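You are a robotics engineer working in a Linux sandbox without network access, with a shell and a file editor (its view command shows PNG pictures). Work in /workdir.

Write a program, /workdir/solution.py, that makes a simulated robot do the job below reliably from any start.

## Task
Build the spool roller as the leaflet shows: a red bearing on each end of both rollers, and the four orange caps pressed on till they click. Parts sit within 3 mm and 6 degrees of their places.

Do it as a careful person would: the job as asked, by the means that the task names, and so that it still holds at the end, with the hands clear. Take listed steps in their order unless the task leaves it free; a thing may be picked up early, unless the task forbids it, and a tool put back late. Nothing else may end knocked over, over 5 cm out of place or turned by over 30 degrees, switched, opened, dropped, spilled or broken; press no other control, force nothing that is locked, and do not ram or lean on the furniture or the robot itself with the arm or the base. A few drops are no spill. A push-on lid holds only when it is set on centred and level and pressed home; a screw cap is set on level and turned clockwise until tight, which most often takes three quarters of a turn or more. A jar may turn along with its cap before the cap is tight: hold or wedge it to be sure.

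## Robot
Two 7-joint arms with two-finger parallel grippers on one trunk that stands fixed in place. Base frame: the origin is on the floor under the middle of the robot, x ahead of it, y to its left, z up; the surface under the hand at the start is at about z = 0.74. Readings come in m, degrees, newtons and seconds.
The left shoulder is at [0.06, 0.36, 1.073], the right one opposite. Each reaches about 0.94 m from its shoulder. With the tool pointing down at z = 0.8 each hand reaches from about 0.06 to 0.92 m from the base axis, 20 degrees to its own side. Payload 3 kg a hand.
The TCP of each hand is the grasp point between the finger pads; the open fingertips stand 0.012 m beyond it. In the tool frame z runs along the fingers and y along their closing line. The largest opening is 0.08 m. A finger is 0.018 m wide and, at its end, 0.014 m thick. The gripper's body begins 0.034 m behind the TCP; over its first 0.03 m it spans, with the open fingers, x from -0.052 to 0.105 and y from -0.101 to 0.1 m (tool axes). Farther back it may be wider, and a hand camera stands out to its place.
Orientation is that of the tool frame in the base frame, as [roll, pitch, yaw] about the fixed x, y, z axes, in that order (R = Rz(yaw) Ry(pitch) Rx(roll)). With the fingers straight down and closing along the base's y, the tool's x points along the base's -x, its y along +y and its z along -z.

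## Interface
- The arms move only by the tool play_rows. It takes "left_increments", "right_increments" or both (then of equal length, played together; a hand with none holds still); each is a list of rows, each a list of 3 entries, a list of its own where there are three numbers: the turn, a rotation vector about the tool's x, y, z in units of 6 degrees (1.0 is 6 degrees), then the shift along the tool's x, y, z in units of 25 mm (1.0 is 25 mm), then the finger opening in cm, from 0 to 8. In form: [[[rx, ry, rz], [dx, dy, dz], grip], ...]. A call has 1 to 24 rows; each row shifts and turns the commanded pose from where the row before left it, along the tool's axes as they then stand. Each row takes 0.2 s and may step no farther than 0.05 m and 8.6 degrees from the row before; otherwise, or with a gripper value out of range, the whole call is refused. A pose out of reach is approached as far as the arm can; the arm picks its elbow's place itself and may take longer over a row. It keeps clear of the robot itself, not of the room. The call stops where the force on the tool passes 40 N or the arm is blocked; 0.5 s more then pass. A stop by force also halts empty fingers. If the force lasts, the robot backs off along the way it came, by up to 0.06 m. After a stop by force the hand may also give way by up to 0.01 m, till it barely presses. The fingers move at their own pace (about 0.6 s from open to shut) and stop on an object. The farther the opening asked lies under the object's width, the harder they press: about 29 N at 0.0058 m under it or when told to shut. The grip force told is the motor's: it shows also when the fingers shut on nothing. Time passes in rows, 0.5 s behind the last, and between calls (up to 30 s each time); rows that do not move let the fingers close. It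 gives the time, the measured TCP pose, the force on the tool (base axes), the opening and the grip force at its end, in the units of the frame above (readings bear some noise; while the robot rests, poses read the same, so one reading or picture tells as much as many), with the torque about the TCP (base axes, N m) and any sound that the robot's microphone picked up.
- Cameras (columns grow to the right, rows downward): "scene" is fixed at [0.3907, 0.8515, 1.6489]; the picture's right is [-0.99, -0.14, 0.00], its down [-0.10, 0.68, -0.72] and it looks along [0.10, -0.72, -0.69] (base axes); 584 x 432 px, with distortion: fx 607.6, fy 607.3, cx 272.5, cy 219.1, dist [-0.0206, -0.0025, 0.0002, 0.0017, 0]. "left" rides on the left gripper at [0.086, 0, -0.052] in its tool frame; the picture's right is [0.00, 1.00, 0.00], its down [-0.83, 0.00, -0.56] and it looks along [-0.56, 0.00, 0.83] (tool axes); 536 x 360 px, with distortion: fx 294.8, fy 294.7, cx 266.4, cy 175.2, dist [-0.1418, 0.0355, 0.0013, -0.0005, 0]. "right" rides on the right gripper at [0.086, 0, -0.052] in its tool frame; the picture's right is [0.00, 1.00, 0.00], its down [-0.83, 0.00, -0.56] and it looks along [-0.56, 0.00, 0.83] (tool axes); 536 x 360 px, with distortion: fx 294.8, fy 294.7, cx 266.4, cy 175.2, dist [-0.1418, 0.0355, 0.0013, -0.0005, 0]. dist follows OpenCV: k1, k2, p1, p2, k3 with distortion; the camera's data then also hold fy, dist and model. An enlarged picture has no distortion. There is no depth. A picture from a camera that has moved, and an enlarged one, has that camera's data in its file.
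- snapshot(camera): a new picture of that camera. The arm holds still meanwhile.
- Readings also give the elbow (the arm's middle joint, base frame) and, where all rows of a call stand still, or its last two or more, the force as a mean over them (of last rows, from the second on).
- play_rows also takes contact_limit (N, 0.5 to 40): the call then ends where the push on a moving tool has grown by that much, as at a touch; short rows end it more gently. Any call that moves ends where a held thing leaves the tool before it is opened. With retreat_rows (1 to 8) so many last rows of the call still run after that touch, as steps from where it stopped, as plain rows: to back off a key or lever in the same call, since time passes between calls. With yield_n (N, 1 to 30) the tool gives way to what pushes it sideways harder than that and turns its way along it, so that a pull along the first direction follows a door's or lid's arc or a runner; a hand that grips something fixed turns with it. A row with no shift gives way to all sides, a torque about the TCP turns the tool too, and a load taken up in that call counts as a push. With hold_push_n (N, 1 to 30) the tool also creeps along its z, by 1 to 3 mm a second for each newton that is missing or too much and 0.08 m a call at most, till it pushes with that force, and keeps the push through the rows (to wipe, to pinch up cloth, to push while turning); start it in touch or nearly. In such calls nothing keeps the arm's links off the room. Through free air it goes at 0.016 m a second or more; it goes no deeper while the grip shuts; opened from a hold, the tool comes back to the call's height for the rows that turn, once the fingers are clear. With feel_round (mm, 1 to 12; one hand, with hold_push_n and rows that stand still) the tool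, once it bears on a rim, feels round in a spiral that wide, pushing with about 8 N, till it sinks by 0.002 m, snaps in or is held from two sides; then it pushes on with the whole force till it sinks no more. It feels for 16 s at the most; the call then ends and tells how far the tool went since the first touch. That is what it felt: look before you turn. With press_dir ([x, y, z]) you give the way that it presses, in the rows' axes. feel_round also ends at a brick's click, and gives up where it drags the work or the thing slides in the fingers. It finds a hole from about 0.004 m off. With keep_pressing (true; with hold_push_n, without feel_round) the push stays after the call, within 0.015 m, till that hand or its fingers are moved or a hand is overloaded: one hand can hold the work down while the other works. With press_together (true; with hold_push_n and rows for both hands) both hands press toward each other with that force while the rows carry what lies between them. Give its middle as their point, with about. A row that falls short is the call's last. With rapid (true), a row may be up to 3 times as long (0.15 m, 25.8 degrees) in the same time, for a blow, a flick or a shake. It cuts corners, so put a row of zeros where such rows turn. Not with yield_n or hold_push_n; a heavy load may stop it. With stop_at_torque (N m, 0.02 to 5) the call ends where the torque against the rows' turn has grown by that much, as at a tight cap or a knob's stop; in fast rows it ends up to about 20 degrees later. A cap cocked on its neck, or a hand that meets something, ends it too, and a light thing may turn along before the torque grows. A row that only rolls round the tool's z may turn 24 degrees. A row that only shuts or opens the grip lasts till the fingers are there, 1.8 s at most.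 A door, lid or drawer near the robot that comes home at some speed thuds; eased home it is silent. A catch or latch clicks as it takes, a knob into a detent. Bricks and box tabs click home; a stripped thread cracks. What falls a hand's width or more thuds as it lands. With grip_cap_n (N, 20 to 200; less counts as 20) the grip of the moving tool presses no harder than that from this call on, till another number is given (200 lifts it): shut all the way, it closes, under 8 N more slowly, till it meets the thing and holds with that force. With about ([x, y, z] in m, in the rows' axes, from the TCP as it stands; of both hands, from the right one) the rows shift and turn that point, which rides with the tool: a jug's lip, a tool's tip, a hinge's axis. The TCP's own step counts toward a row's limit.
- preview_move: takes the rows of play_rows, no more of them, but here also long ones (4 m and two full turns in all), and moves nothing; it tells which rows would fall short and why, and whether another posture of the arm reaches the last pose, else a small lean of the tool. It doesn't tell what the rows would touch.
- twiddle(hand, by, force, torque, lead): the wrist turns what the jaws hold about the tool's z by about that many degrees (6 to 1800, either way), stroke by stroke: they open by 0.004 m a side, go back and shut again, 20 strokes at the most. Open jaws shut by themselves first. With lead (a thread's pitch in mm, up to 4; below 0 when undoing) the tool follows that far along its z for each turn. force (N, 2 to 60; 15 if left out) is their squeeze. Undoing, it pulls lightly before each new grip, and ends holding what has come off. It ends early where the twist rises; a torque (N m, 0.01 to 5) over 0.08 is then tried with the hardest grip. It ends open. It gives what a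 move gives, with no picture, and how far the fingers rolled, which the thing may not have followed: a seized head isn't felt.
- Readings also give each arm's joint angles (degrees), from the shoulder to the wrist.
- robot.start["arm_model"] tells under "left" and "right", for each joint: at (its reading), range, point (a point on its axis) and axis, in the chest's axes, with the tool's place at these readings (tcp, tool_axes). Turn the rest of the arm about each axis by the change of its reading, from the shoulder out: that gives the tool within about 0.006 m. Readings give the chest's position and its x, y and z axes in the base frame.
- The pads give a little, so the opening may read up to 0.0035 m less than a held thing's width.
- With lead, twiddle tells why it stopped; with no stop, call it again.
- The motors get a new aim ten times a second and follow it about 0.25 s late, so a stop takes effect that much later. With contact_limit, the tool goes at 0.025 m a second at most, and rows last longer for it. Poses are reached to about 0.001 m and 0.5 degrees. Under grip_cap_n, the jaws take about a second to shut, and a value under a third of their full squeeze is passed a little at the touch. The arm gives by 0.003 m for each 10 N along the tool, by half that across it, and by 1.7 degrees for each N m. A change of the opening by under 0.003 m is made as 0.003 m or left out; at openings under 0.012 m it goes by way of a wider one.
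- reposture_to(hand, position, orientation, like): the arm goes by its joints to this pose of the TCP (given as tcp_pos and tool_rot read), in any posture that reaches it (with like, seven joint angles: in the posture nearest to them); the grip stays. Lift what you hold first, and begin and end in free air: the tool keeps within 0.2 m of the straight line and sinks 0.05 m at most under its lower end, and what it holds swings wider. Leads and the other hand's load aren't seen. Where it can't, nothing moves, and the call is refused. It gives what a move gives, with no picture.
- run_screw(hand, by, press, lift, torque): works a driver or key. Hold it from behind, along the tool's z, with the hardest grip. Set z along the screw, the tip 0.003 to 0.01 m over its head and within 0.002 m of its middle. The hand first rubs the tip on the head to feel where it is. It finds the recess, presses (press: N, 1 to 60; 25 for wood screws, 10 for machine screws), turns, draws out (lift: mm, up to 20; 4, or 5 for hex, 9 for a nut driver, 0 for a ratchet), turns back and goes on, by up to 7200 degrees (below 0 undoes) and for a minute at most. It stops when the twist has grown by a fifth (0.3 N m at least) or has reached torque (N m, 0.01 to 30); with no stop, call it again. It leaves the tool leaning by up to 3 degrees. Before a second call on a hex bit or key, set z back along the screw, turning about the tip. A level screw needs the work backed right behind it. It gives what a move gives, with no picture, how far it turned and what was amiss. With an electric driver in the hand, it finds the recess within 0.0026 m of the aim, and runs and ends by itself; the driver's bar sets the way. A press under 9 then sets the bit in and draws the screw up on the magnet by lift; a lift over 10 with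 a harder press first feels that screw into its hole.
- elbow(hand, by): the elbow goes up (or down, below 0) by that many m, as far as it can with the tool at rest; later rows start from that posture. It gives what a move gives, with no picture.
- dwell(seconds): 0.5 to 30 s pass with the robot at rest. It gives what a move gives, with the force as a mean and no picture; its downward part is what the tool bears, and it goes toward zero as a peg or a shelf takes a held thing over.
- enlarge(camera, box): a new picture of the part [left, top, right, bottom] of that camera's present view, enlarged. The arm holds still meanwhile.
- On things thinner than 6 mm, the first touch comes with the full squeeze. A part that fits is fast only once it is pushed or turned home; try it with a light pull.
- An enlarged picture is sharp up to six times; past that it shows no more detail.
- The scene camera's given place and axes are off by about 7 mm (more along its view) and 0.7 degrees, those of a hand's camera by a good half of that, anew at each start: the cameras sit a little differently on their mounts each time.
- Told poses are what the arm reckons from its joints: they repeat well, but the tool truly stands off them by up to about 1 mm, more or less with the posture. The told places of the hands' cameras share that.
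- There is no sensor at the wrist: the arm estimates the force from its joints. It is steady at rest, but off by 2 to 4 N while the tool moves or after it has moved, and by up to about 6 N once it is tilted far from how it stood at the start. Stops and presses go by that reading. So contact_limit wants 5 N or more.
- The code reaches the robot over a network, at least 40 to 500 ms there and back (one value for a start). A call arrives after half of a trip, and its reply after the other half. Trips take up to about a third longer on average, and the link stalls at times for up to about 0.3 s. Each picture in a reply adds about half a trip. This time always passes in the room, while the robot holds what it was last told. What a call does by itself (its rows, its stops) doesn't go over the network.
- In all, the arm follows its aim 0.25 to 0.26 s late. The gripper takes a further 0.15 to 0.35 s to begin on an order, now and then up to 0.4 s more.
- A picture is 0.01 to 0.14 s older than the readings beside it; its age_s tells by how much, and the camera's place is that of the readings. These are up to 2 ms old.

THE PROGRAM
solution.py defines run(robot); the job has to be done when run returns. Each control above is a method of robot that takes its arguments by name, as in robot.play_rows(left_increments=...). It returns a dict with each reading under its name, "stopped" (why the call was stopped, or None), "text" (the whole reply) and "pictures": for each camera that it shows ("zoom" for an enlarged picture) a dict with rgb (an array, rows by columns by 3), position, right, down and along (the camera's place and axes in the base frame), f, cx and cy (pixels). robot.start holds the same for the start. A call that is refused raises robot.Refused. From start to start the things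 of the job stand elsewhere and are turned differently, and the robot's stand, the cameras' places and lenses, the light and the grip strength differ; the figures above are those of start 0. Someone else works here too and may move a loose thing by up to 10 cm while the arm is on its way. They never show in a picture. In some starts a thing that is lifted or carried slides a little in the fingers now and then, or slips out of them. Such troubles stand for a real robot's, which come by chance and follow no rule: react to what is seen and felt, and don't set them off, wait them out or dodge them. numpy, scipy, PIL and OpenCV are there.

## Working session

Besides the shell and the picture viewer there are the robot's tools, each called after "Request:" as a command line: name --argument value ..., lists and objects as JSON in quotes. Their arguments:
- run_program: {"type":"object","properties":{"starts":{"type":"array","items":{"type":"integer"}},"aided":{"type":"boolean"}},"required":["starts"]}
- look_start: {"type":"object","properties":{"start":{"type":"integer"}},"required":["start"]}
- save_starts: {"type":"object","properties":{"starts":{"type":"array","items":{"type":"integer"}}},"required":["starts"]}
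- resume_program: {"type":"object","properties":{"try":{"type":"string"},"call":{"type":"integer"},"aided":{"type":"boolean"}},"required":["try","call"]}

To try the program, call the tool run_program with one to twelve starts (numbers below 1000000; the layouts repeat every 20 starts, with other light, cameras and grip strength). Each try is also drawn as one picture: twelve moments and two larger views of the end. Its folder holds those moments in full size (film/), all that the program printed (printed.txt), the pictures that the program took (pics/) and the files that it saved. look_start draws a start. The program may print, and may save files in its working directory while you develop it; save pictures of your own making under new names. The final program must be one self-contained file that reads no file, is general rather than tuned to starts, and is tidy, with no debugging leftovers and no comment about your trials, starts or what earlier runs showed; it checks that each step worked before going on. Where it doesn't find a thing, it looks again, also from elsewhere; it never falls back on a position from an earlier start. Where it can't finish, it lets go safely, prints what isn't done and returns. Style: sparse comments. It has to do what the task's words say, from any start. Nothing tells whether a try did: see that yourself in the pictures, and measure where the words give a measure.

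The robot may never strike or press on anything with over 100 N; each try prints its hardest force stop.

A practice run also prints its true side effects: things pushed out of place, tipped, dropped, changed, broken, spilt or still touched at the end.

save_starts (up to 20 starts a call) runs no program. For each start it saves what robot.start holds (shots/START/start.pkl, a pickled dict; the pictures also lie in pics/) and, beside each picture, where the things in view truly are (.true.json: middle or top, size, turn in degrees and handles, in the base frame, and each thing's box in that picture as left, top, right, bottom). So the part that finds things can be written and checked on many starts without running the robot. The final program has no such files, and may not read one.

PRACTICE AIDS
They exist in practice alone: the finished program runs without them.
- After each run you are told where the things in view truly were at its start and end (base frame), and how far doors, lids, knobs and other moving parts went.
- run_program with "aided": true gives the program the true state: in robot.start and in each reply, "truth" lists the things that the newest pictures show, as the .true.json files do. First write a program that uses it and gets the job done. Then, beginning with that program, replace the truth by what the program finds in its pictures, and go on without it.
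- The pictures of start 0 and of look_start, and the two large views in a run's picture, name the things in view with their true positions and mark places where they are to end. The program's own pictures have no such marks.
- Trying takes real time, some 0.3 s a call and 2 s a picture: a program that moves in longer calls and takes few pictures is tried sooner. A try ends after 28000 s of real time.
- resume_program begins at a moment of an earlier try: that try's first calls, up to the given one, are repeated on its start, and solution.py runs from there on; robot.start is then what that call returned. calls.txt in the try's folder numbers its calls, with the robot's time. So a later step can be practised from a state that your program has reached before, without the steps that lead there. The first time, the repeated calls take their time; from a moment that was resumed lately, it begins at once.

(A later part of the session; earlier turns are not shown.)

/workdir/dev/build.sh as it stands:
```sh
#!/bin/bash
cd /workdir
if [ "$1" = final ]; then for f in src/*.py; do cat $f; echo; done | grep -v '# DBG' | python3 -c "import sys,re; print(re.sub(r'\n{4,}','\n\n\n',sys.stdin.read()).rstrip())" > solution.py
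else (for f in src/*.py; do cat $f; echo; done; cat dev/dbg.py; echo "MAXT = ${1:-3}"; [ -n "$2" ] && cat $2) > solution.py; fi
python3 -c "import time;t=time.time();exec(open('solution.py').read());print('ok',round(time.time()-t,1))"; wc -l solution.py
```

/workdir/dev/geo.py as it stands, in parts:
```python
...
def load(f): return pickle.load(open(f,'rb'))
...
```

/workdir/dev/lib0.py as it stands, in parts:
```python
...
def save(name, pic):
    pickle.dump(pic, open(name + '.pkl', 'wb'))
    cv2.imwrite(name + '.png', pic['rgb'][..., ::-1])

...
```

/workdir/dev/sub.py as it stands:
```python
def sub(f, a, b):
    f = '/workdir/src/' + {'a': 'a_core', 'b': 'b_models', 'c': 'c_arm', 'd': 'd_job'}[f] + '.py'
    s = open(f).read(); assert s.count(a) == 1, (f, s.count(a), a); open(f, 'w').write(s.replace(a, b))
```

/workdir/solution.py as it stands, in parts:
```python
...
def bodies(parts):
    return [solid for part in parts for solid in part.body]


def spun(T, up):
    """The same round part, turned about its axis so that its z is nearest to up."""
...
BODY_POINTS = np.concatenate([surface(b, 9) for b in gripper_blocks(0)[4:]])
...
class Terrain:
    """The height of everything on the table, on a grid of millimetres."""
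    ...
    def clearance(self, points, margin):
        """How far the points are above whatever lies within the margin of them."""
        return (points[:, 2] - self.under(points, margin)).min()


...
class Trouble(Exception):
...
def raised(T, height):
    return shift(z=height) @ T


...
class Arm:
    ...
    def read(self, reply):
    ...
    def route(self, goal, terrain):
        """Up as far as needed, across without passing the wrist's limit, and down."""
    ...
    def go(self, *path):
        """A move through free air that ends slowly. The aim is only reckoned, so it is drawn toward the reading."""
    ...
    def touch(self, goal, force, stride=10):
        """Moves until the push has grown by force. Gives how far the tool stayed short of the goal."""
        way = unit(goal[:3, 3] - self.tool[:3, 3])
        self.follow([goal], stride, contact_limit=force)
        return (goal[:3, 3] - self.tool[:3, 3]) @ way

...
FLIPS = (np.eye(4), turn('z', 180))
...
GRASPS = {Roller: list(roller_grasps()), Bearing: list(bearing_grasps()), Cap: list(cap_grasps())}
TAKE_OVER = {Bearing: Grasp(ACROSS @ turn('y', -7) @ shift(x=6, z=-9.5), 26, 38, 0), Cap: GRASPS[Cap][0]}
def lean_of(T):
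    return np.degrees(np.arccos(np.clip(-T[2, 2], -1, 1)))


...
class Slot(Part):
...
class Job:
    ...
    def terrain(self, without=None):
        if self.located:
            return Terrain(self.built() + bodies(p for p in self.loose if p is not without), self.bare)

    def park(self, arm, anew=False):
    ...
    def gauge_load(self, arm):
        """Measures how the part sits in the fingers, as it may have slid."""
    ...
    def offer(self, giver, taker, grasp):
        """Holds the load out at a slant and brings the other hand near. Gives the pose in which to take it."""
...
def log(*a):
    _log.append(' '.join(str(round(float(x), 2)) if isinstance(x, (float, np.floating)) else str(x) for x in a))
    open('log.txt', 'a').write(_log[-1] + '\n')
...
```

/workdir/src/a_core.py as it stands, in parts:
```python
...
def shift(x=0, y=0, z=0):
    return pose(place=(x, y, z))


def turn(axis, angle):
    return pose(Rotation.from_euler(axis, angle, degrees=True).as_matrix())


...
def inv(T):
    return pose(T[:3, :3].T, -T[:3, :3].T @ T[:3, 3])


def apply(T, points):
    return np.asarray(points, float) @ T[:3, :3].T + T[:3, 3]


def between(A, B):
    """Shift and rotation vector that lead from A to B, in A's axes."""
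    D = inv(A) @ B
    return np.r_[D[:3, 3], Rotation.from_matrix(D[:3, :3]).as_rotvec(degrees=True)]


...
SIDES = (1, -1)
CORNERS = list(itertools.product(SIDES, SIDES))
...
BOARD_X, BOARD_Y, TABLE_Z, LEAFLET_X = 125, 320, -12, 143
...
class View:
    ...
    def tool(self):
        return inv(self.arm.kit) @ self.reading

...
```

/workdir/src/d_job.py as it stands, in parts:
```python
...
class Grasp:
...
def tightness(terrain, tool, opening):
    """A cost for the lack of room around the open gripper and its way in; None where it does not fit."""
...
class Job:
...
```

```bash
cd /workdir && sed -n 180,206p runs/038_start1003/log.txt | cut -c1-300; echo ------; sed -n 92,110p runs/038_start1006/log.txt | cut -c1-300; echo -----; sed -n 266,290p runs/037_start1005/calls.txt; echo ----; sed -n 170,190p runs/037_start1006/calls.txt; grep -n " 59[0-9]\.\| 58[0-9]\.\| 61[0-9]\.\| 60[0-9]\." runs/038_start1003/calls.txt; grep -n " 2[34][0-9]\." runs/038_start1006/calls.txt
```

```text
   truth 
right at grasp [ 0.72 -0.53 -0.52  0.08 -0.06 -0.04]
right grip cap w 47.4 for 48
right lay down [ -85.  -256.4    6.8] lean 30.06
   ? cap [ -85.28 -250.73   10.  ] 1024 0.91 [ -85.13 -257.85    6.3 ]
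right sees cap [ -85.14 -251.45    6.3 ] tilt 0.0 
plan right cap [ -85.14 -251.45    6.3 ] cost 1.0 1.0 lean 0 twist 15
right recheck [-0.1   0.17  0.24  1.41  0.02  0.16] 0.99 0.86
   truth 
right at grasp [-0.07  0.02  0.7   0.1  -0.1   0.06]
right grip cap w 47.4 for 48
pass at 9.94 190 [80.3, 55.2, -81.0, 149.9, 96.8, 97.4, -157.6]
right in hand [ 0.3   0.66  3.59  0.88 21.41  0.4 ] 0.96
left go error [-9.92 -0.61 -6.76 -1.19  4.4   0.12] [-4.5, 78.6, 73.6, 113.2, 36.2, -17.9, -116.1]
left heard None stop stopped in row 2 (left hand): the force on the tool passed its limit at 42 N (the readings are from after the stop); the commanded pose is now the mea f [-1.8  3.1  5.8] t 592.8
TROUBLE <run_path>.Trouble: the left arm was stopped on its way
left reposture from [-24.08 641.05 253.14] [-149.3, 39.8, 120.2, 148.5, -37.9, 60.8, -46.5]
   to [29.6, -42.0, -57.1, 148.1, -39.0, 64.1, -44.6]
right lay down [ -85.  -196.4    6.8] lean 21.52
right heard None stop stopped in row 2 (right hand): the force on the tool passed its limit at 40 N (the readings are from after the stop); the commanded pose is now the me f [ 0.1  2.1 -0.1] t 613.5
right reposture from [ -29.28 -479.98  269.5 ] [70.7, 71.2, -113.3, 145.0, 60.6, 87.0, -122.5]
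   to [24.9, -37.9, -53.4, 148.5, -34.1, 61.3, -48.7]
left go error [ 0.35  1.84  3.33  0.22  0.4  -0.18] [78.1, 23.6, -29.7, 123.7, 12.6, 40.6, -49.5]
   ? cap [ -84.29 -190.9    10.  ] 1031 0.93 [ -84.21 -196.47    6.3 ]
right sees cap [ -84.28 -190.07    6.3 ] tilt 0.0 
plan right cap [ -84.28 -190.07    6.3 ] cost 1.0 1.0 lean 0 twist 16
right recheck [0.36 0.17 0.62 1.14 0.07 0.06] 1.0 0.88
------
right sees cap [ -85.12 -250.42    6.3 ] tilt 0.0 
right sees cap [ -22.36 -218.08    6.3 ] tilt 0.0 
plan right cap [ -22.36 -218.08    6.3 ] cost 2.1 1.0 lean 0 twist 105
right recheck [ 0.32  0.15  0.03  1.12 -0.1   0.13] 0.88 0.77
   truth 
right at grasp [-0.28  0.33  0.37  0.1  -0.3   0.13]
right grip cap w 47.5 for 48
right lay down [ -85.  -196.4    6.8] lean 0.28
right heard None stop stopped in row 17 (right hand): the force on the tool passed its limit at 40 N (the readings are from after the stop); the commanded pose is now the m f [-1.   0.5  2.1] t 241.5
TROUBLE <run_path>.Trouble: a cap slipped out of the right hand
right reposture from [-179.88 -529.93  269.23] [-30.2, -23.2, -0.2, 150.7, -0.2, 52.5, -75.3]
   to [25.1, -38.2, -53.5, 148.7, -34.6, 61.2, -48.0]
left go error [-1.14 -2.32  1.81  0.17  0.1   0.3 ] [18.3, 32.3, 18.8, 106.0, -19.1, 47.7, -42.2]
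   ? cap [-118.04  103.74   10.  ] 1319 0.92 [-116.46  110.26    6.3 ]
   ? cap [-131.26  298.62   10.  ] 1120 0.93 [-139.88  289.08    1.36]
left sees cap [-117.98  104.05    6.3 ] tilt 0.0 
left sees cap [-135.6   293.57    2.93] tilt 20.0 
   ? bearing [   5.62 -229.98   10.  ] 92 0.79 [   4.91 -231.03   12.94]
right sees bearing [   4.91 -231.03   12.94] tilt 89.0 
-----
266 380.1 s play_rows
267 381.9 s play_rows
268 383.6 s play_rows
269 385.0 s play_rows
270 385.2 s preview_move
271 389.4 s play_rows
272 389.5 s preview_move
273 394.1 s play_rows
274 394.2 s enlarge
275 398.4 s play_rows
276 399.6 s play_rows
277 400.5 s play_rows
278 402.3 s play_rows
279 404.3 s play_rows
280 408.9 s play_rows
281 410.8 s reposture_to
282 412.0 s preview_move
283 414.4 s play_rows
284 415.8 s play_rows
285 416.9 s play_rows
286 418.3 s play_rows
287 422.2 s play_rows
288 423.9 s reposture_to
289 428.5 s play_rows
290 428.6 s enlarge
----
170 257.7 s play_rows
171 259.5 s play_rows
172 261.0 s play_rows
173 261.4 s preview_move
174 264.3 s play_rows
175 264.5 s preview_move
176 269.9 s play_rows
177 270.1 s enlarge
178 271.7 s play_rows
179 273.2 s play_rows
180 275.2 s play_rows
181 276.6 s play_rows
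182 278.5 s play_rows
183 279.6 s play_rows
184 282.9 s play_rows
185 287.2 s reposture_to
186 290.2 s play_rows
187 290.4 s enlarge
188 290.8 s enlarge
189 291.1 s enlarge
190 292.9 s play_rows
364:364 580.0 s preview_move
365:365 582.9 s play_rows
366:366 583.0 s preview_move
367:367 589.7 s play_rows
368:368 589.8 s enlarge
369:369 591.8 s play_rows
370:370 592.8 s play_rows
371:371 594.8 s play_rows
372:372 596.6 s play_rows
373:373 602.0 s play_rows
374:374 608.4 s reposture_to
375:375 609.6 s preview_move
376:376 612.1 s play_rows
377:377 613.5 s play_rows
378:378 614.7 s play_rows
379:379 616.1 s play_rows
380:380 619.3 s play_rows
151:151 231.3 s play_rows
152:152 233.2 s play_rows
153:153 234.8 s play_rows
154:154 236.3 s play_rows
155:155 237.6 s preview_move
156:156 241.5 s play_rows
157:157 243.6 s play_rows
158:158 246.9 s play_rows
159:159 249.4 s reposture_to
```

```bash
cd /workdir && cat dev/x_resume.py; for d in runs/02[5-9]_* runs/03[0-8]_*; do [ -f $d/log.txt ] && grep -H "passed its limit\|blocked" $d/log.txt | sed 's/(the readings.* f \[/f [/' | cut -c1-220; done
```

```text
_run = run
def run(robot):
    robot.start.setdefault('pictures', {})
    for n in ('left', 'right'):
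        robot.start['pictures'][n] = robot.snapshot(camera=n)['pictures'][n]
    _run(robot)
runs/025_start402/log.txt:left heard snap stop stopped in row 8 (left hand): the force on the tool passed its limit at 42 N f [-2.7  1.   5.1] t 431.9
runs/025_start414/log.txt:right heard None stop stopped in row 2 (right hand): the force on the tool passed its limit at 40 N f [-1.6  0.1 -0.5] t 756.6
runs/026_start511/log.txt:left heard None stop stopped in row 12 (left hand): the arm was blocked (arm near the robot's body); the commanded pose is now the measured one f [ 1.2 -2.1 -0.1] t 260.7
runs/026_start513/log.txt:left heard None stop stopped in row 7 (left hand): the arm was blocked (arm near the robot's body); the commanded pose is now the measured one f [-0.4 -2.2 -0.6] t 370.0
runs/026_start515/log.txt:right heard snap stop stopped in row 7 (right hand): the force on the tool passed its limit at 40 N f [-0.6 -2.5  5.7] t 415.1
runs/029_start603/log.txt:right heard snap stop stopped in row 8 (right hand): the force on the tool passed its limit at 42 N f [-3.1  0.2  4.7] t 609.3
runs/038_start1003/log.txt:left heard None stop stopped in row 2 (left hand): the force on the tool passed its limit at 42 N f [-1.8  3.1  5.8] t 592.8
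runs/038_start1003/log.txt:right heard None stop stopped in row 2 (right hand): the force on the tool passed its limit at 40 N f [ 0.1  2.1 -0.1] t 613.5
runs/038_start1006/log.txt:right heard None stop stopped in row 17 (right hand): the force on the tool passed its limit at 40 N f [-1.   0.5  2.1] t 241.5
```

```bash
cd /workdir && cat > dev/peek.py <<'EOF'
import numpy as np
from PIL import Image
def run(robot):
    s = robot.start
    print(s['text'][:1500])
    ims = []
    for n in ('scene', 'left', 'right'):
        ims.append(Image.fromarray(robot.snapshot(camera=n)['pictures'][n]['rgb'].astype(np.uint8)))
    W = Image.new('RGB', (584 + 536, 720))
    W.paste(ims[0], (0, 0)); W.paste(ims[1], (584, 0)); W.paste(ims[2], (584, 360))
    W.save('peek.png')
EOF
cp dev/peek.py solution.py; python3 - <<'EOF'
import pickle,glob
s=pickle.load(open(sorted(glob.glob('/workdir/shots/*/start.pkl'))[0],'rb'))
for side in ('left','right'):
    print(side,[ (j['range']) for j in s['arm_model'][side]['joints']] if 'joints' in s['arm_model'][side] else s['arm_model'][side])
EOF
```

```text
left {'at': [20.5, -6.14, 5.19, 121.53, 0.63, 64.61, 25.41], 'range': [[-164.0, 164.0], [-99.0, 99.0], [-164.0, 164.0], [6.0, 174.0], [-164.0, 164.0], [-33.0, 179.0], [-209.0, 119.0]], 'point': [[0.06, 0.36, 0.0], [0.06, 0.36, 0.0], [0.0283, 0.3718, 0.3142], [0.1022, 0.3362, 0.323], [0.4471, 0.1714, 0.2327], [0.4471, 0.1714, 0.2327], [0.5266, 0.1337, 0.1257]], 'axis': [[0.0, 0.0, -1.0], [0.3503, 0.9366, 0.0], [0.1002, -0.0375, -0.9943], [0.4331, 0.9013, 0.0097], [-0.8159, 0.3875, 0.4291], [0.4289, 0.9034, -0.0003], [0.0005, 0.0001, 1.0]], 'slides': [False, False, False, False, False, False, False], 'tcp': [0.5265, 0.1337, 0.0257], 'tool_axes': [[-1.0, -0.0002, 0.0005], [-0.0002, 1.0, -0.0001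], [-0.0005, -0.0001, -1.0]]}
right {'at': [1.28, -10.08, 3.81, 132.57, 0.8, 57.48, 4.62], 'range': [[-164.0, 164.0], [-99.0, 99.0], [-164.0, 164.0], [6.0, 174.0], [-164.0, 164.0], [-33.0, 179.0], [-209.0, 119.0]], 'point': [[0.06, -0.36, 0.0], [0.06, -0.36, 0.0], [0.0047, -0.3612, 0.3111], [0.0856, -0.3539, 0.3255], [0.4525, -0.3232, 0.1887], [0.4525, -0.3232, 0.1887], [0.5402, -0.3161, 0.0817]], 'axis': [[0.0, 0.0, 1.0], [-0.0224, 0.9997, 0.0], [-0.1749, -0.0039, 0.9846], [-0.0878, 0.9961, -0.0116], [0.8405, 0.0678, -0.5376], [-0.0803, 0.9968, 0.0002], [0.0001, 0.0002, -1.0]], 'slides': [False, False, False, False, False, False, False], 'tcp': [0.5402, -0.3161, -0.0183], 'tool_axes': [[-1.0, 0.0002, -0.0001], [0.0002, 1.0, 0.0002], [0.0001, 0.0002, -1.0]]}
```

Request:
resume_program --try "037_start1005" --call 273

```text
start 1005: the program ran to its end; ended at 395 s after 3 calls; force stops 0; side effects: roller cap0 is still touched; picture: runs/039_start1005/film.png
truly, at the start (base frame, m): white roller middle [0.61, 0.125, 0.771], turned -178.0 degrees; white roller middle [0.61, -0.285, 0.771], turned -178.0 degrees; red ball bearing middle [0.535, 0.07, 0.765], turned 180.0 degrees; red ball bearing middle [0.535, 0.15, 0.765], turned 180.0 degrees; red ball bearing middle [0.535, -0.23, 0.765], turned 180.0 degrees; red ball bearing middle [0.535, -0.31, 0.765], turned 180.0 degrees; orange bearing cap middle [0.519, 0.021, 0.758], turned 89.0 degrees; orange bearing cap middle [0.434, 0.166, 0.758], turned -76.0 degrees; orange bearing cap middle [0.422, -0.24, 0.758], turned 6.0 degrees; orange bearing cap middle [0.481, -0.345, 0.758], turned 85.0 degrees; black roller frame middle [0.53, -0.08, 0.769], turned -90.0 degrees; spool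 roller kit board middle [0.53, -0.08, 0.753], turned -90.0 degrees; leaflet middle [0.824, -0.135, 0.873], turned -84.0 degrees; blue cloth middle [0.714, 0.365, 0.763], its own corners [[0.637, 0.389, 0.741], [0.644, 0.276, 0.747], [0.791, 0.399, 0.741], [0.698, 0.427, 0.758]], 21% lying open
truly, at the end (base frame, m): white roller middle [0.488, -0.078, 0.78], turned 0.0 degrees; white roller middle [0.571, -0.078, 0.78], turned 0.0 degrees; red ball bearing middle [0.572, -0.03, 0.78], turned 1.0 degrees; red ball bearing middle [0.487, -0.03, 0.78], turned 1.0 degrees; orange bearing cap middle [0.46, 0.102, 0.838], turned 89.0 degrees; orange bearing cap middle [0.572, -0.129, 0.787], turned 90.0 degrees; orange bearing cap middle [0.488, -0.03, 0.787], turned -90.0 degrees; orange bearing cap middle [0.572, -0.03, 0.787], turned -90.0 degrees; black roller frame middle [0.53, -0.079, 0.769], turned -90.0 degrees; spool roller kit board middle [0.53, -0.08, 0.753], turned -90.0 degrees; blue cloth middle [0.714, 0.365, 0.763], its own corners [[0.637, 0.389, 0.741], [0.644, 0.276, 0.747], [0.791, 0.399, 0.741], [0.698, 0.427, 0.758]], 21% lying open; leaflet middle [0.824, -0.135, 0.873], turned -84.0 degrees
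time: 394.1
left_tcp_pos: [0.4601, 0.1171, 0.8403]
left_tool_rot: [180.0, 45.2, 90.2]
left_ft_force: [0.4, -2.5, -0.9]
left_mean force: [0.09, -2.54, -0.96]
left_moment: [0.23, -0.01, -0.11]
left_grip_width: 0.0475
left_grip_force: 37.6
left_joint angles: [33.8, 14.2, -11.0, 143.2, 89.7, 43.1, -146.8]
left_elbow: [0.1981, 0.286, 1.36]
right_tcp_pos: [0.4598, 0.0725, 0.8746]
right_tool_rot: [179.5, 45.0, -90.3]
right_ft_force: [3.1, 0.1, -1.1]
right_mean force: [3.01, 0.3, -1.06]
right_moment: [-0.2, 0.15, -0.01]
right_grip_width: 0.0585
right_grip_force: 0.0
right_joint angles: [45.9, 20.7, -1.7, 126.5, 93.6, 31.1, -129.6]
right_elbow: [0.1932, -0.226, 1.339]
right joints allow a turn about the tool's z of: [240.0, -80.0]
chest position: [0.0, -0.0, 1.0732]
chest axes: [[1.0, 0.0, 0.0], [0.0, 1.0, 0.0], [0.0, 0.0, 1.0]]
```

Request:
resume_program --try "037_start1005" --call 275

```text
start 1005: the program ran to its end; ended at 399 s after 3 calls; force stops 0; side effects: roller cap0 is still touched; roller cap2 is still touched; picture: runs/040_start1005/film.png
truly, at the start (base frame, m): white roller middle [0.61, 0.125, 0.771], turned -178.0 degrees; white roller middle [0.61, -0.285, 0.771], turned -178.0 degrees; red ball bearing middle [0.535, 0.07, 0.765], turned 180.0 degrees; red ball bearing middle [0.535, 0.15, 0.765], turned 180.0 degrees; red ball bearing middle [0.535, -0.23, 0.765], turned 180.0 degrees; red ball bearing middle [0.535, -0.31, 0.765], turned 180.0 degrees; orange bearing cap middle [0.519, 0.021, 0.758], turned 89.0 degrees; orange bearing cap middle [0.434, 0.166, 0.758], turned -76.0 degrees; orange bearing cap middle [0.422, -0.24, 0.758], turned 6.0 degrees; orange bearing cap middle [0.481, -0.345, 0.758],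 turned 85.0 degrees; black roller frame middle [0.53, -0.08, 0.769], turned -90.0 degrees; spool roller kit board middle [0.53, -0.08, 0.753], turned -90.0 degrees; leaflet middle [0.824, -0.135, 0.873], turned -84.0 degrees; blue cloth middle [0.714, 0.365, 0.763], its own corners [[0.637, 0.389, 0.741], [0.644, 0.276, 0.747], [0.791, 0.399, 0.741], [0.698, 0.427, 0.758]], 21% lying open
truly, at the end (base frame, m): white roller middle [0.488, -0.078, 0.78], turned 0.0 degrees; white roller middle [0.572, -0.078, 0.78], turned 0.0 degrees; red ball bearing middle [0.572, -0.03, 0.78], turned -5.0 degrees; red ball bearing middle [0.487, -0.03, 0.78], turned -12.0 degrees; orange bearing cap middle [0.459, 0.101, 0.839], turned 89.0 degrees; orange bearing cap middle [0.572, -0.129, 0.787], turned 90.0 degrees; orange bearing cap middle [0.488, -0.03, 0.787], turned -90.0 degrees; orange bearing cap middle [0.572, -0.03, 0.787], turned -90.0 degrees; black roller frame middle [0.53, -0.079, 0.769], turned -90.0 degrees; spool roller kit board middle [0.53, -0.08, 0.753], turned -90.0 degrees; blue cloth middle [0.714, 0.365, 0.763], its own corners [[0.637, 0.389, 0.741], [0.644, 0.276, 0.747], [0.791, 0.399, 0.741], [0.698, 0.427, 0.758]], 21% lying open; leaflet middle [0.824, -0.135, 0.873], turned -84.0 degrees
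time: 398.4
left_tcp_pos: [0.46, 0.1169, 0.8405]
left_tool_rot: [180.0, 45.2, 90.2]
left_ft_force: [0.4, -2.6, -1.3]
left_mean force: [0.27, -2.48, -1.2]
left_moment: [0.15, -0.02, -0.1]
left_grip_width: 0.0475
left_grip_force: 37.6
left_joint angles: [33.8, 14.2, -11.0, 143.2, 89.7, 43.1, -146.8]
left_elbow: [0.1981, 0.286, 1.36]
right_tcp_pos: [0.4608, 0.0748, 0.8574]
right_tool_rot: [179.3, 59.5, -91.2]
right_ft_force: [2.5, -1.5, 14.2]
right_mean force: [1.96, -1.76, 15.09]
right_moment: [-1.92, 0.2, 0.04]
right_grip_width: 0.0585
right_grip_force: 0.0
right_joint angles: [40.3, 24.6, -0.6, 127.1, 110.7, 45.0, -148.4]
right_elbow: [0.2182, -0.227, 1.326]
right joints allow a turn about the tool's z of: [270.0, -60.0]
chest position: [-0.0003, -0.0, 1.0732]
chest axes: [[1.0, 0.0, 0.0003], [0.0, 1.0, 0.0], [-0.0003, 0.0, 1.0]]
```

Request:
resume_program --try "037_start1005" --call 276

```text
start 1005: the program ran to its end; ended at 400 s after 3 calls; force stops 0; side effects: roller cap0 is still touched; roller cap2 is still touched; picture: runs/041_start1005/film.png
truly, at the start (base frame, m): white roller middle [0.61, 0.125, 0.771], turned -178.0 degrees; white roller middle [0.61, -0.285, 0.771], turned -178.0 degrees; red ball bearing middle [0.535, 0.07, 0.765], turned 180.0 degrees; red ball bearing middle [0.535, 0.15, 0.765], turned 180.0 degrees; red ball bearing middle [0.535, -0.23, 0.765], turned 180.0 degrees; red ball bearing middle [0.535, -0.31, 0.765], turned 180.0 degrees; orange bearing cap middle [0.519, 0.021, 0.758], turned 89.0 degrees; orange bearing cap middle [0.434, 0.166, 0.758], turned -76.0 degrees; orange bearing cap middle [0.422, -0.24, 0.758], turned 6.0 degrees; orange bearing cap middle [0.481, -0.345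, 0.758], turned 85.0 degrees; black roller frame middle [0.53, -0.08, 0.769], turned -90.0 degrees; spool roller kit board middle [0.53, -0.08, 0.753], turned -90.0 degrees; leaflet middle [0.824, -0.135, 0.873], turned -84.0 degrees; blue cloth middle [0.714, 0.365, 0.763], its own corners [[0.637, 0.389, 0.741], [0.644, 0.276, 0.747], [0.791, 0.399, 0.741], [0.698, 0.427, 0.758]], 21% lying open
truly, at the end (base frame, m): white roller middle [0.488, -0.078, 0.78], turned 0.0 degrees; white roller middle [0.572, -0.078, 0.78], turned 0.0 degrees; red ball bearing middle [0.572, -0.03, 0.78], turned -12.0 degrees; red ball bearing middle [0.487, -0.03, 0.78], turned -21.0 degrees; orange bearing cap middle [0.459, 0.101, 0.839], turned 89.0 degrees; orange bearing cap middle [0.572, -0.128, 0.787], turned 90.0 degrees; orange bearing cap middle [0.488, -0.03, 0.787], turned -90.0 degrees; orange bearing cap middle [0.572, -0.03, 0.787], turned -90.0 degrees; black roller frame middle [0.53, -0.079, 0.769], turned -90.0 degrees; spool roller kit board middle [0.53, -0.08, 0.753], turned -90.0 degrees; blue cloth middle [0.714, 0.365, 0.763], its own corners [[0.637, 0.389, 0.741], [0.644, 0.276, 0.747], [0.791, 0.399, 0.741], [0.698, 0.427, 0.758]], 21% lying open; leaflet middle [0.824, -0.135, 0.873], turned -84.0 degrees
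time: 399.6
left_tcp_pos: [0.4597, 0.1169, 0.8406]
left_tool_rot: [180.0, 45.2, 90.2]
left_ft_force: [0.0, -2.2, -0.9]
left_mean force: [0.25, -2.22, -0.87]
left_moment: [0.19, -0.04, -0.05]
left_grip_width: 0.0475
left_grip_force: 37.6
left_joint angles: [33.8, 14.2, -11.0, 143.2, 89.7, 43.1, -146.8]
left_elbow: [0.1981, 0.286, 1.36]
right_tcp_pos: [0.4612, 0.0744, 0.858]
right_tool_rot: [178.4, 59.9, -91.9]
right_ft_force: [-1.4, -3.1, 28.4]
right_mean force: [-1.36, -3.29, 28.99]
right_moment: [-3.54, 0.27, -0.47]
right_grip_width: 0.0585
right_grip_force: 0.0
right_joint angles: [40.1, 24.6, -0.7, 127.1, 110.4, 45.7, -148.0]
right_elbow: [0.2192, -0.228, 1.326]
right joints allow a turn about the tool's z of: [270.0, -60.0]
chest position: [-0.0006, 0.0, 1.073]
chest axes: [[1.0, 0.0, 0.0006], [0.0, 1.0, 0.0], [-0.0006, 0.0, 1.0]]
```

Request:
resume_program --try "038_start1003" --call 369

```text
start 1003: the program ran to its end; ended at 592 s after 3 calls; force stops 0; side effects: roller cap0 is still touched; roller cap2 is still touched; picture: runs/042_start1003/film.png
truly, at the start (base frame, m): white roller middle [0.51, 0.125, 0.771], turned -177.0 degrees; white roller middle [0.51, -0.285, 0.771], turned -177.0 degrees; red ball bearing middle [0.435, 0.07, 0.765], turned -179.0 degrees; red ball bearing middle [0.435, 0.15, 0.765], turned -179.0 degrees; red ball bearing middle [0.435, -0.23, 0.765], turned -179.0 degrees; red ball bearing middle [0.435, -0.31, 0.765], turned -179.0 degrees; orange bearing cap middle [0.309, 0.083, 0.758], turned 171.0 degrees; orange bearing cap middle [0.435, 0.181, 0.758], turned 82.0 degrees; orange bearing cap middle [0.28, -0.239, 0.752], turned 142.0 degrees; orange bearing cap middle [0.324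, -0.314, 0.758], turned 121.0 degrees; blue cloth middle [0.614, 0.365, 0.763], its own corners [[0.537, 0.388, 0.741], [0.544, 0.276, 0.747], [0.691, 0.399, 0.741], [0.598, 0.426, 0.758]], 21% lying open; leaflet middle [0.722, 0.007, 0.873], turned -82.0 degrees; black roller frame middle [0.43, -0.08, 0.769], turned -90.0 degrees; spool roller kit board middle [0.43, -0.08, 0.753], turned -90.0 degrees
truly, at the end (base frame, m): white roller middle [0.389, -0.082, 0.78], turned 180.0 degrees; white roller middle [0.472, -0.08, 0.78], turned 0.0 degrees; red ball bearing middle [0.473, -0.13, 0.78], turned 169.0 degrees; red ball bearing middle [0.389, -0.13, 0.78], turned 122.0 degrees; orange bearing cap middle [0.473, -0.13, 0.787], turned 90.0 degrees; orange bearing cap middle [0.389, -0.13, 0.787], turned 90.0 degrees; orange bearing cap middle [0.44, -0.261, 0.838], turned -92.0 degrees; orange bearing cap middle [0.472, -0.031, 0.787], turned -90.0 degrees; black roller frame middle [0.431, -0.081, 0.769], turned -90.0 degrees; spool roller kit board middle [0.43, -0.08, 0.753], turned -90.0 degrees; leaflet middle [0.722, 0.007, 0.873], turned -82.0 degrees
time: 591.8
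left_tcp_pos: [0.4392, -0.2305, 0.8611]
left_tool_rot: [177.6, 62.0, 88.3]
left_ft_force: [-5.7, 4.7, 23.9]
left_mean force: [-5.87, 5.97, 25.04]
left_moment: [2.6, -0.02, 0.79]
left_grip_width: 0.0585
left_grip_force: 0.2
left_joint angles: [-4.5, 78.6, 73.6, 113.2, 36.2, -17.9, -116.1]
left_elbow: [0.38, 0.306, 1.1129]
right_tcp_pos: [0.4395, -0.2775, 0.8399]
right_tool_rot: [-179.8, 45.1, -90.0]
right_ft_force: [-0.2, 1.5, 0.0]
right_mean force: [-0.22, 1.44, 0.04]
right_moment: [0.38, 0.24, -0.14]
right_grip_width: 0.0474
right_grip_force: 36.5
right_joint angles: [80.4, 55.1, -81.1, 149.9, 96.8, 97.3, -157.6]
right_elbow: [0.1849, -0.1107, 1.2432]
left joints allow a turn about the tool's z of: [210.0, -290.0]
chest position: [-0.0005, 0.0002, 1.0731]
chest axes: [[1.0, 0.0, 0.0005], [0.0, 1.0, -0.0002], [-0.0005, 0.0002, 1.0]]
```

Request:
resume_program --try "038_start1006" --call 156

```text
start 1006: the program ran to its end; ended at 243 s after 3 calls; force stops 1, the hardest at 40 N; side effects: roller cap2 is still touched; picture: runs/043_start1006/film.png
truly, at the start (base frame, m): white roller middle [0.66, 0.175, 0.771], turned -179.0 degrees; white roller middle [0.66, -0.235, 0.771], turned -179.0 degrees; red ball bearing middle [0.585, 0.12, 0.765], turned 179.0 degrees; red ball bearing middle [0.585, 0.2, 0.765], turned 179.0 degrees; red ball bearing middle [0.585, -0.18, 0.765], turned 179.0 degrees; red ball bearing middle [0.585, -0.26, 0.765], turned 179.0 degrees; orange bearing cap middle [0.462, 0.074, 0.758], turned 129.0 degrees; orange bearing cap middle [0.444, 0.264, 0.755], turned -180.0 degrees; orange bearing cap middle [0.5, -0.195, 0.758], turned 176.0 degrees; orange bearing cap middle [0.623, -0.276, 0.758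], turned 177.0 degrees; black roller frame middle [0.58, -0.03, 0.769], turned -90.0 degrees; spool roller kit board middle [0.58, -0.03, 0.753], turned -90.0 degrees; leaflet middle [0.88, -0.067, 0.873], turned -93.0 degrees; blue cloth middle [0.764, 0.415, 0.763], its own corners [[0.687, 0.439, 0.741], [0.694, 0.326, 0.747], [0.841, 0.449, 0.741], [0.748, 0.477, 0.758]], 21% lying open
truly, at the end (base frame, m): white roller middle [0.538, -0.031, 0.78], turned 179.0 degrees; white roller middle [0.622, -0.028, 0.78], turned 0.0 degrees; red ball bearing middle [0.538, 0.019, 0.78], turned 158.0 degrees; red ball bearing middle [0.622, 0.02, 0.78], turned 2.0 degrees; red ball bearing middle [0.622, -0.078, 0.78], turned 180.0 degrees; red ball bearing middle [0.585, -0.26, 0.765], turned 27.0 degrees; orange bearing cap middle [0.462, 0.074, 0.758], turned 129.0 degrees; orange bearing cap middle [0.444, 0.264, 0.755], turned -180.0 degrees; orange bearing cap middle [0.498, -0.222, 0.764], turned 94.0 degrees; orange bearing cap middle [0.495, -0.28, 0.758], turned 90.0 degrees; black roller frame middle [0.58, -0.03, 0.769], turned -90.0 degrees; spool roller kit board middle [0.58, -0.03, 0.753], turned -90.0 degrees; leaflet middle [0.88, -0.067, 0.873], turned -93.0 degrees
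time: 241.5
left_tcp_pos: [0.401, 0.5601, 1.0202]
left_tool_rot: [-180.0, -0.2, 134.7]
left_ft_force: [-1.0, -3.5, -1.1]
left_moment: [0.15, 0.12, -0.13]
left_grip_width: 0.0126
left_grip_force: 0.0
left_joint angles: [-20.5, -23.2, -9.8, 150.5, -5.1, 52.6, -71.8]
left_elbow: [0.0079, 0.356, 1.3951]
right_tcp_pos: [0.4956, -0.2299, 0.7889]
right_tool_rot: [179.7, -0.1, -90.0]
right_ft_force: [-1.0, 0.5, 2.1]
right_moment: [-0.14, 0.08, 0.01]
right_grip_width: 0.0374
right_grip_force: 0.1
right_joint angles: [-2.0, 20.5, 15.3, 144.1, -18.4, 17.2, -59.9]
right_elbow: [0.2461, -0.345, 1.341]
right joints allow a turn about the tool's z of: [240.0, -180.0]
chest position: [0.0, 0.0, 1.073]
chest axes: [[1.0, 0.0, -0.0001], [0.0, 1.0, 0.0], [0.0001, 0.0, 1.0]]
stops so far: 1, the hardest at 40 N
stopped in row 17 (right hand): the force on the tool passed its limit at 40 N (the readings are from after the stop); the commanded pose is now the measured one
```

```bash
cd /workdir && grep -n "def gripper_blocks" -B14 -A14 src/*.py | cut -c1-170; ls runs/041_start1005 runs/042_start1003 runs/043_start1006 2>/dev/null
```

```text
src/a_core.py-98-             for a in range(0, 360, 30)] for s in SIDES}
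src/a_core.py-99-
src/a_core.py-100-# ---------------------------------------------------------------- the gripper, in tool axes
src/a_core.py-101-
src/a_core.py-102-DOWN = turn('y', 180)
src/a_core.py-103-CAMERA = pose(np.array([[0, 1, 0], [-0.8273, 0, -0.5617], [-0.5617, 0, 0.8273]]).T, (86, 0, -52))
src/a_core.py-104-
src/a_core.py-105-
src/a_core.py-106-def finger_blocks(opening):
src/a_core.py-107-    h = opening / 2
src/a_core.py-108-    return [block(x, (s * h, s * (h + thick)), z) for s in SIDES
src/a_core.py-109-            for x, thick, z in (((-9.5, 9.5), 14.5, (-8, 12)), ((-11, 11), 27, (-36, -8)))]
src/a_core.py-110-
src/a_core.py-111-
src/a_core.py:112:def gripper_blocks(opening):
src/a_core.py-113-    return finger_blocks(opening) + [block((-32, 32), (-102, 102), (-110, -34)),
src/a_core.py-114-                                     block((-55, -30), (-16, 16), (-95, -60)),
src/a_core.py-115-                                     block((30, 107), (-18, 18), (-75, -36))]
src/a_core.py-116-
src/a_core.py-117-
src/a_core.py-118-# ---------------------------------------------------------------- pictures
src/a_core.py-119-
src/a_core.py-120-class View:
src/a_core.py-121-    """An undistorted picture from a hand's camera. Points and poses are in the kit's axes."""
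src/a_core.py-122-
src/a_core.py-123-    def __init__(self, arm, rgb, f, centre):
src/a_core.py-124-        self.arm, self.reading, self.width = arm, arm.reading, arm.width
src/a_core.py-125-        self.rgb, self.f, self.centre = rgb.astype(np.float32), f, np.array(centre)
src/a_core.py-126-        self.size = np.array(rgb.shape[1::-1])
runs/041_start1005:
calls.txt
film
film.png
peek.png
pics
printed.txt
solution.py

runs/042_start1003:
calls.txt
film
film.png
peek.png
pics
printed.txt
solution.py

runs/043_start1006:
calls.txt
film
film.png
peek.png
pics
printed.txt
solution.py
```

View /workdir/runs/043_start1006/peek.png

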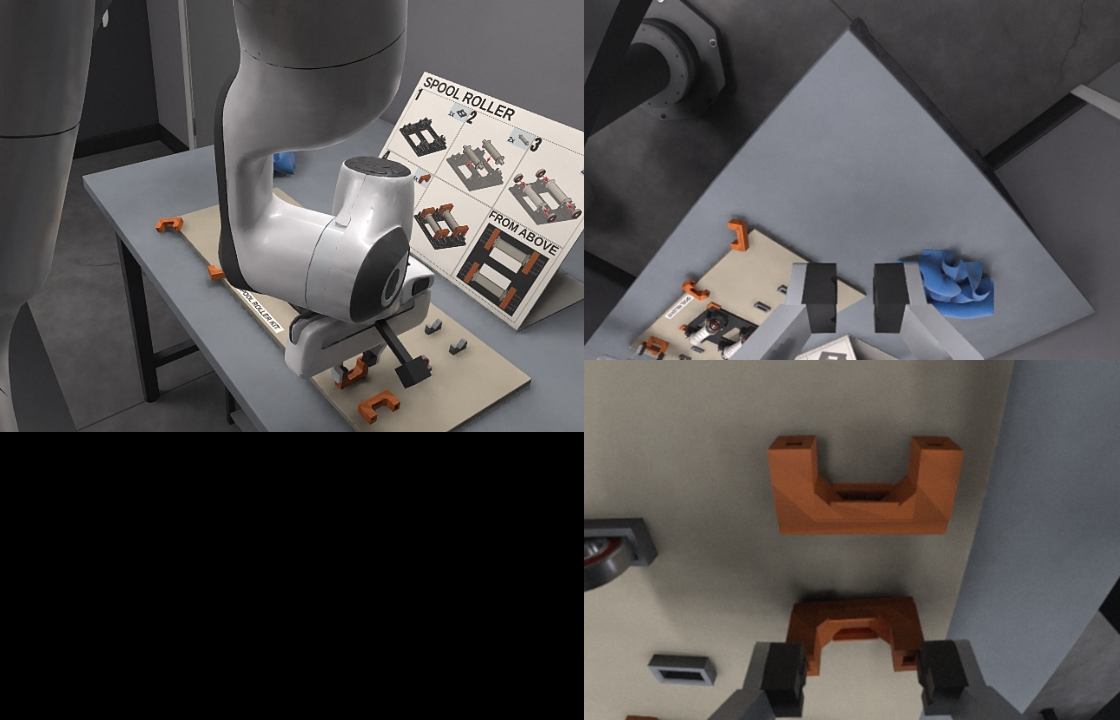

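View /workdir/runs/041_start1005/peek.png

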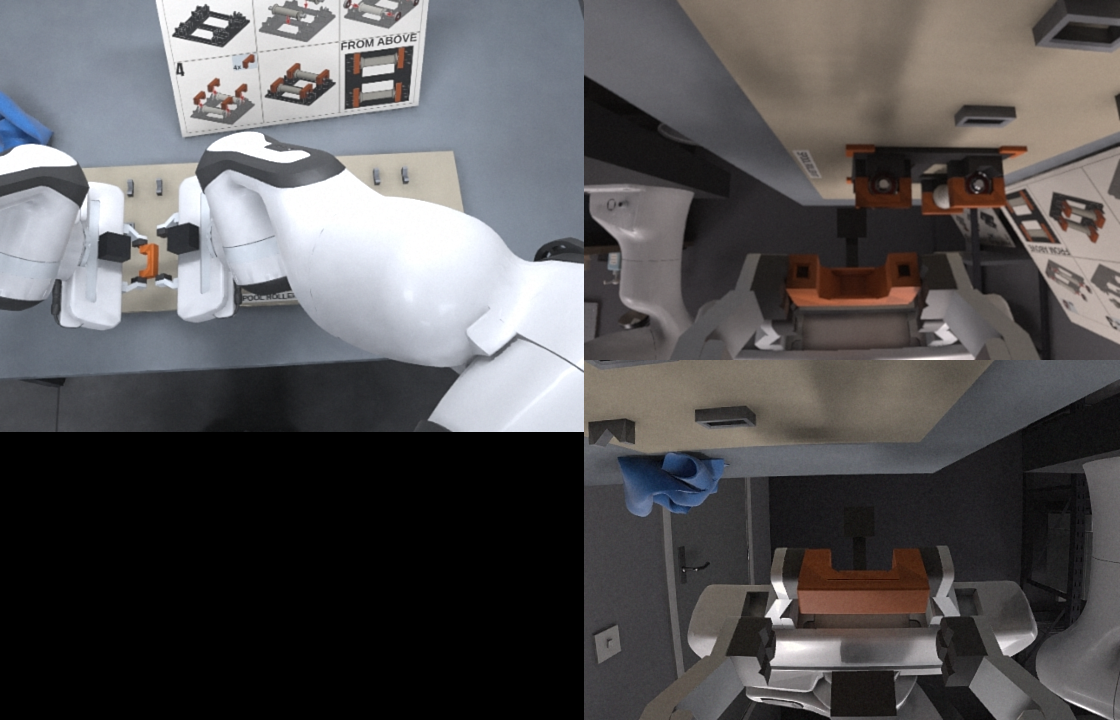

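```bash
cd /workdir && sed -n 76,100p runs/038_start1006/log.txt | cut -c1-200; ls runs/038_start1006/*.pkl | sed -n 25,50p
```

```text
right bearing short -0.34 [ 0.47 -0.17  0.12 -0.01 -0.02  0.05]
right push [ 40.93 -61.7   36.63] [-0.6 -1.5 -0.6]
right offset bearing [0.29 1.22 0.1  0.57 0.   0.49] 1.0
=== filled bearing 1 -1
plan right bearing [   4.72 -230.68   12.93] cost 9.2 1.0 lean 10 twist 16
plan right cap [  43.07 -246.11    6.3 ] cost 3.5 1.0 lean 0 twist 102
right recheck [ 0.53  0.16  0.11  1.55  0.56 -0.68] 0.95 0.95
   truth 
right at grasp [ 0.32 -0.11 -0.23  0.   -0.3   0.05]
right grip cap w 47.5 for 48
right lay down [ -85.  -256.4    6.8] lean 0.3
   ? bearing [   4.9  -229.41   10.  ] 93 0.79 [   4.55 -230.52   12.94]
   ? bearing [ -83.63 -250.86   10.  ] 50 0.04 [-103.63 -270.86   13.  ]
right sees bearing [   4.55 -230.52   12.94] tilt 90.0 
   ? cap [ -85.76 -249.88   10.  ] 1029 0.92 [ -85.18 -256.82    6.43]
   ? cap [ -24.04 -221.78   10.  ] 941 0.91 [ -15.96 -218.07    6.3 ]
right sees cap [ -85.12 -250.42    6.3 ] tilt 0.0 
right sees cap [ -22.36 -218.08    6.3 ] tilt 0.0 
plan right cap [ -22.36 -218.08    6.3 ] cost 2.1 1.0 lean 0 twist 105
right recheck [ 0.32  0.15  0.03  1.12 -0.1   0.13] 0.88 0.77
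   truth 
right at grasp [-0.28  0.33  0.37  0.1  -0.3   0.13]
right grip cap w 47.5 for 48
right lay down [ -85.  -196.4    6.8] lean 0.28
right heard None stop stopped in row 17 (right hand): the force on the tool passed its limit at 40 N (the readings are from after the stop); the commanded pose is now the m f [-1.   0.5  2.1] t 241.5
runs/038_start1006/v025_survey.pkl
runs/038_start1006/v026_recheck.pkl
runs/038_start1006/v027_survey.pkl
runs/038_start1006/v028_survey.pkl
runs/038_start1006/v029_recheck.pkl
runs/038_start1006/v030_frame.pkl
runs/038_start1006/v031_hand.pkl
runs/038_start1006/v032_offset.pkl
runs/038_start1006/v033_recheck.pkl
runs/038_start1006/v034_hand.pkl
runs/038_start1006/v035_frame.pkl
runs/038_start1006/v036_hand.pkl
runs/038_start1006/v037_offset.pkl
runs/038_start1006/v038_offset.pkl
runs/038_start1006/v039_recheck.pkl
runs/038_start1006/v040_hand.pkl
runs/038_start1006/v041_frame.pkl
runs/038_start1006/v042_hand.pkl
runs/038_start1006/v043_offset.pkl
runs/038_start1006/v044_offset.pkl
runs/038_start1006/v045_recheck.pkl
runs/038_start1006/v046_survey.pkl
runs/038_start1006/v047_recheck.pkl
runs/038_start1006/v048_hand.pkl
runs/038_start1006/v049_frame.pkl
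runs/038_start1006/v050_hand.pkl
```

```bash
cd /workdir/dev && python3 - <<'EOF'
from sub import sub
sub('c', """        self.force = np.array(reply[self.name + '_ft_force'])  # DBG
""", """        self.force = np.array(reply[self.name + '_ft_force'])
""")
sub('c', """            log(self.name, 'go error', error, self.joints)  # DBG
            self.aim, path = self.reading, path[-1:]
""", """            log(self.name, 'go error', error, self.joints, self.force)  # DBG
            if np.linalg.norm(self.force) > 12:
                raise Trouble(f'the {self.name} hand has met something')
            self.aim, path = self.reading, path[-1:]
""")
sub('c', """        self.touch(goal, 6)
""", """        self.touch(goal, 6, 4)
""")
sub('d', "path = arm.route(raised(tool, 12), terrain)", "path = arm.route(raised(tool, 26), terrain)")
sub('d', """    def pass_over(self, giver):
        \"\"\"Turns a part that was lying on its side upright by passing it to the other hand, which it gives.\"\"\"
        taker, model = self.arms[-giver.side], giver.load.model
        grasp = TAKE_OVER[model]
        taker.opening = grasp.opening
        take = self.offer(giver, taker, grasp)
        self.gauge_load(giver)
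        place = giver.tool @ giver.load.place
        if model is Bearing:
            place = spun(place, -take[:3, 2])
        take = min((place @ flip @ grasp.tool for flip in FLIPS), key=lambda T: abs(between(T, take)[5]))
        if np.linalg.norm(between(taker.tool, take)[3:]) > 25:
            raise Trouble(f'the {model.name} has turned in the fingers')
""", """    def meet(self, giver, taker, grasp):
        \"\"\"Offers the load again if it has turned so that the taking hand would have no room below.\"\"\"
        model, taker.opening = giver.load.model, grasp.opening
        for _ in range(3):
            planned = self.offer(giver, taker, grasp)
            self.gauge_load(giver)
            place = giver.tool @ giver.load.place
            if model is Bearing:
                place = spun(place, -planned[:3, 2])
            take = min((place @ flip @ grasp.tool for flip in FLIPS), key=lambda T: abs(between(T, planned)[5]))
            log('take clearance', self.terrain().clearance(apply(take, taker.points), 6), 'lean', lean_of(take), lean_of(giver.tool))  # DBG
            if np.linalg.norm(between(planned, take)[3:]) > 25:
                break
            if self.terrain().clearance(apply(take, taker.points), 6) > 4:
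                return place, take
            taker.go(taker.tool @ shift(z=-30))
            self.park(taker)
        raise Trouble(f'the {model.name} has turned in the fingers')

    def pass_over(self, giver):
        \"\"\"Turns a part that was lying on its side upright by passing it to the other hand, which it gives.\"\"\"
        taker, model = self.arms[-giver.side], giver.load.model
        grasp = TAKE_OVER[model]
        place, take = self.meet(giver, taker, grasp)
""")
sub('d', """        if lean_of(goal(frame)) > 30:
""", """        log('goal clearance', self.terrain().clearance(apply(goal(frame), BODY_POINTS), 4), 'lean', lean_of(goal(frame)))  # DBG
        if lean_of(goal(frame)) > 30 or self.terrain().clearance(apply(goal(frame), BODY_POINTS), 4) < 1:
""")
EOF
cd .. && dev/build.sh 8 && sed -n 1,100p src/a_core.py | grep -n "SADDLES\|LEAFLET_X\|TABLE_Z\|CAP_TOP\|AXLE" ; python3 - <<'EOF'
exec(open('/workdir/solution.py').read())
slots=[Slot(Roller, x, 0) for x in SIDES] + [Slot(m, x, y) for m in (Bearing, Cap) for x, y in CORNERS]
for model in (Roller,Bearing,Cap):
    gs=[g for g in GRASPS[model] if g.then=='put in']+([TAKE_OVER[model]] if model in TAKE_OVER else [])
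    worst=[]
    for slot in slots:
        if slot.model is not model: continue
        order={Roller:0,Bearing:1,Cap:2}
        t=Terrain(bodies(s for s in slots if s is not slot and order[s.model]<=order[model]), np.full(1600,LEAFLET_X))
        for g in gs:
            hold=inv(g.tool)
            if model is not Cap: hold=spun(hold,(0,0,-1))
            for flip in FLIPS:
                goal=shift(y=(15.5 if model is Bearing else 0)*slot.y)@slot.place@flip@inv(hold)
                worst.append((t.clearance(apply(goal,BODY_POINTS),4),lean_of(goal)))
    print(model.name,len(gs),min(worst))
slot=slots[-1]
t=Terrain(bodies(s for s in slots if s is not slot), np.full(1600,LEAFLET_X))
for a in range(-30,31,5):
    print(a,[round(t.clearance(apply(slot.place@flip@GRASPS[Cap][0].tool@turn('y',a),BODY_POINTS),4),1) for flip in FLIPS])
EOF
```

```text
ok 1.6
1517 solution.py
72:AXLE_X, AXLE_Z, SEAT_Y = 42, 27.5, 49.4
73:BOARD_X, BOARD_Y, TABLE_Z, LEAFLET_X = 125, 320, -12, 143
78:SADDLES = ([block((17 * a, 68 * a), (41 * b, 59 * b), (0, 35)) for a, b in CORNERS]
80:WALLS = [block((a * AXLE_X - w, a * AXLE_X + w), (41.5 * b, y * b), (0, z))
88:CAP_FOOT, CAP_TOP = -6, 18.8
89:CAP = ([block((13.35 * s, 24 * s), (-6.3, 6.3), (CAP_FOOT, CAP_TOP)) for s in SIDES]
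90:       + [prism([(13.35 * s, 5.4), (13.35 * s, CAP_TOP), (5.4 * s, CAP_TOP), (5.4 * s, 13.35)], (-6.3, 6.3))
92:       + [block((-9.15, 9.15), (-6.3, 6.3), (8.4, CAP_TOP))])
roller 156 (np.float64(16.5164347217163), np.float64(12.000000000000048))
bearing 217 (np.float64(18.38961409489847), np.float64(7.000000000000024))
cap 5 (np.float64(34.70000076293945), np.float64(0.0))
-30 [np.float64(24.7), np.float64(-17.3)]
-25 [np.float64(34.4), np.float64(-8.3)]
-20 [np.float64(35.4), np.float64(0.9)]
-15 [np.float64(33.5), np.float64(10.0)]
-10 [np.float64(34.2), np.float64(19.1)]
-5 [np.float64(33.9), np.float64(27.2)]
0 [np.float64(34.7), np.float64(34.7)]
5 [np.float64(34.6), np.float64(33.9)]
10 [np.float64(34.2), np.float64(34.2)]
15 [np.float64(33.5), np.float64(33.5)]
20 [np.float64(30.5), np.float64(35.4)]
25 [np.float64(26.8), np.float64(34.9)]
30 [np.float64(22.9), np.float64(34.1)]
```

```bash
cd /workdir && cat > dev/x_turn.py <<'EOF'
_pick = Job.pick
_angles = itertools.cycle((-18, -21, 15, -15))
def pick(self, arm, part, grasp):
    if grasp.then == 'pass over' and part.model is Cap and grasp.cost < 2.5:
        angle = next(_angles)
        real = Grasp(grasp.tool @ shift(z=-1.5) @ turn('y', angle), grasp.width, grasp.opening, 0, grasp.then)
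        if tightness(self.terrain(without=part), part.place @ real.tool, real.opening) is not None:
            if _pick(self, arm, part, real):
                log('HARNESS turned', angle)
                arm.load.place = turn('y', angle) @ arm.load.place
                return True
            return False
    return _pick(self, arm, part, grasp)
Job.pick = pick
EOF
dev/build.sh 8 dev/x_turn.py
```

```text
ok 1.2
1531 solution.py
```

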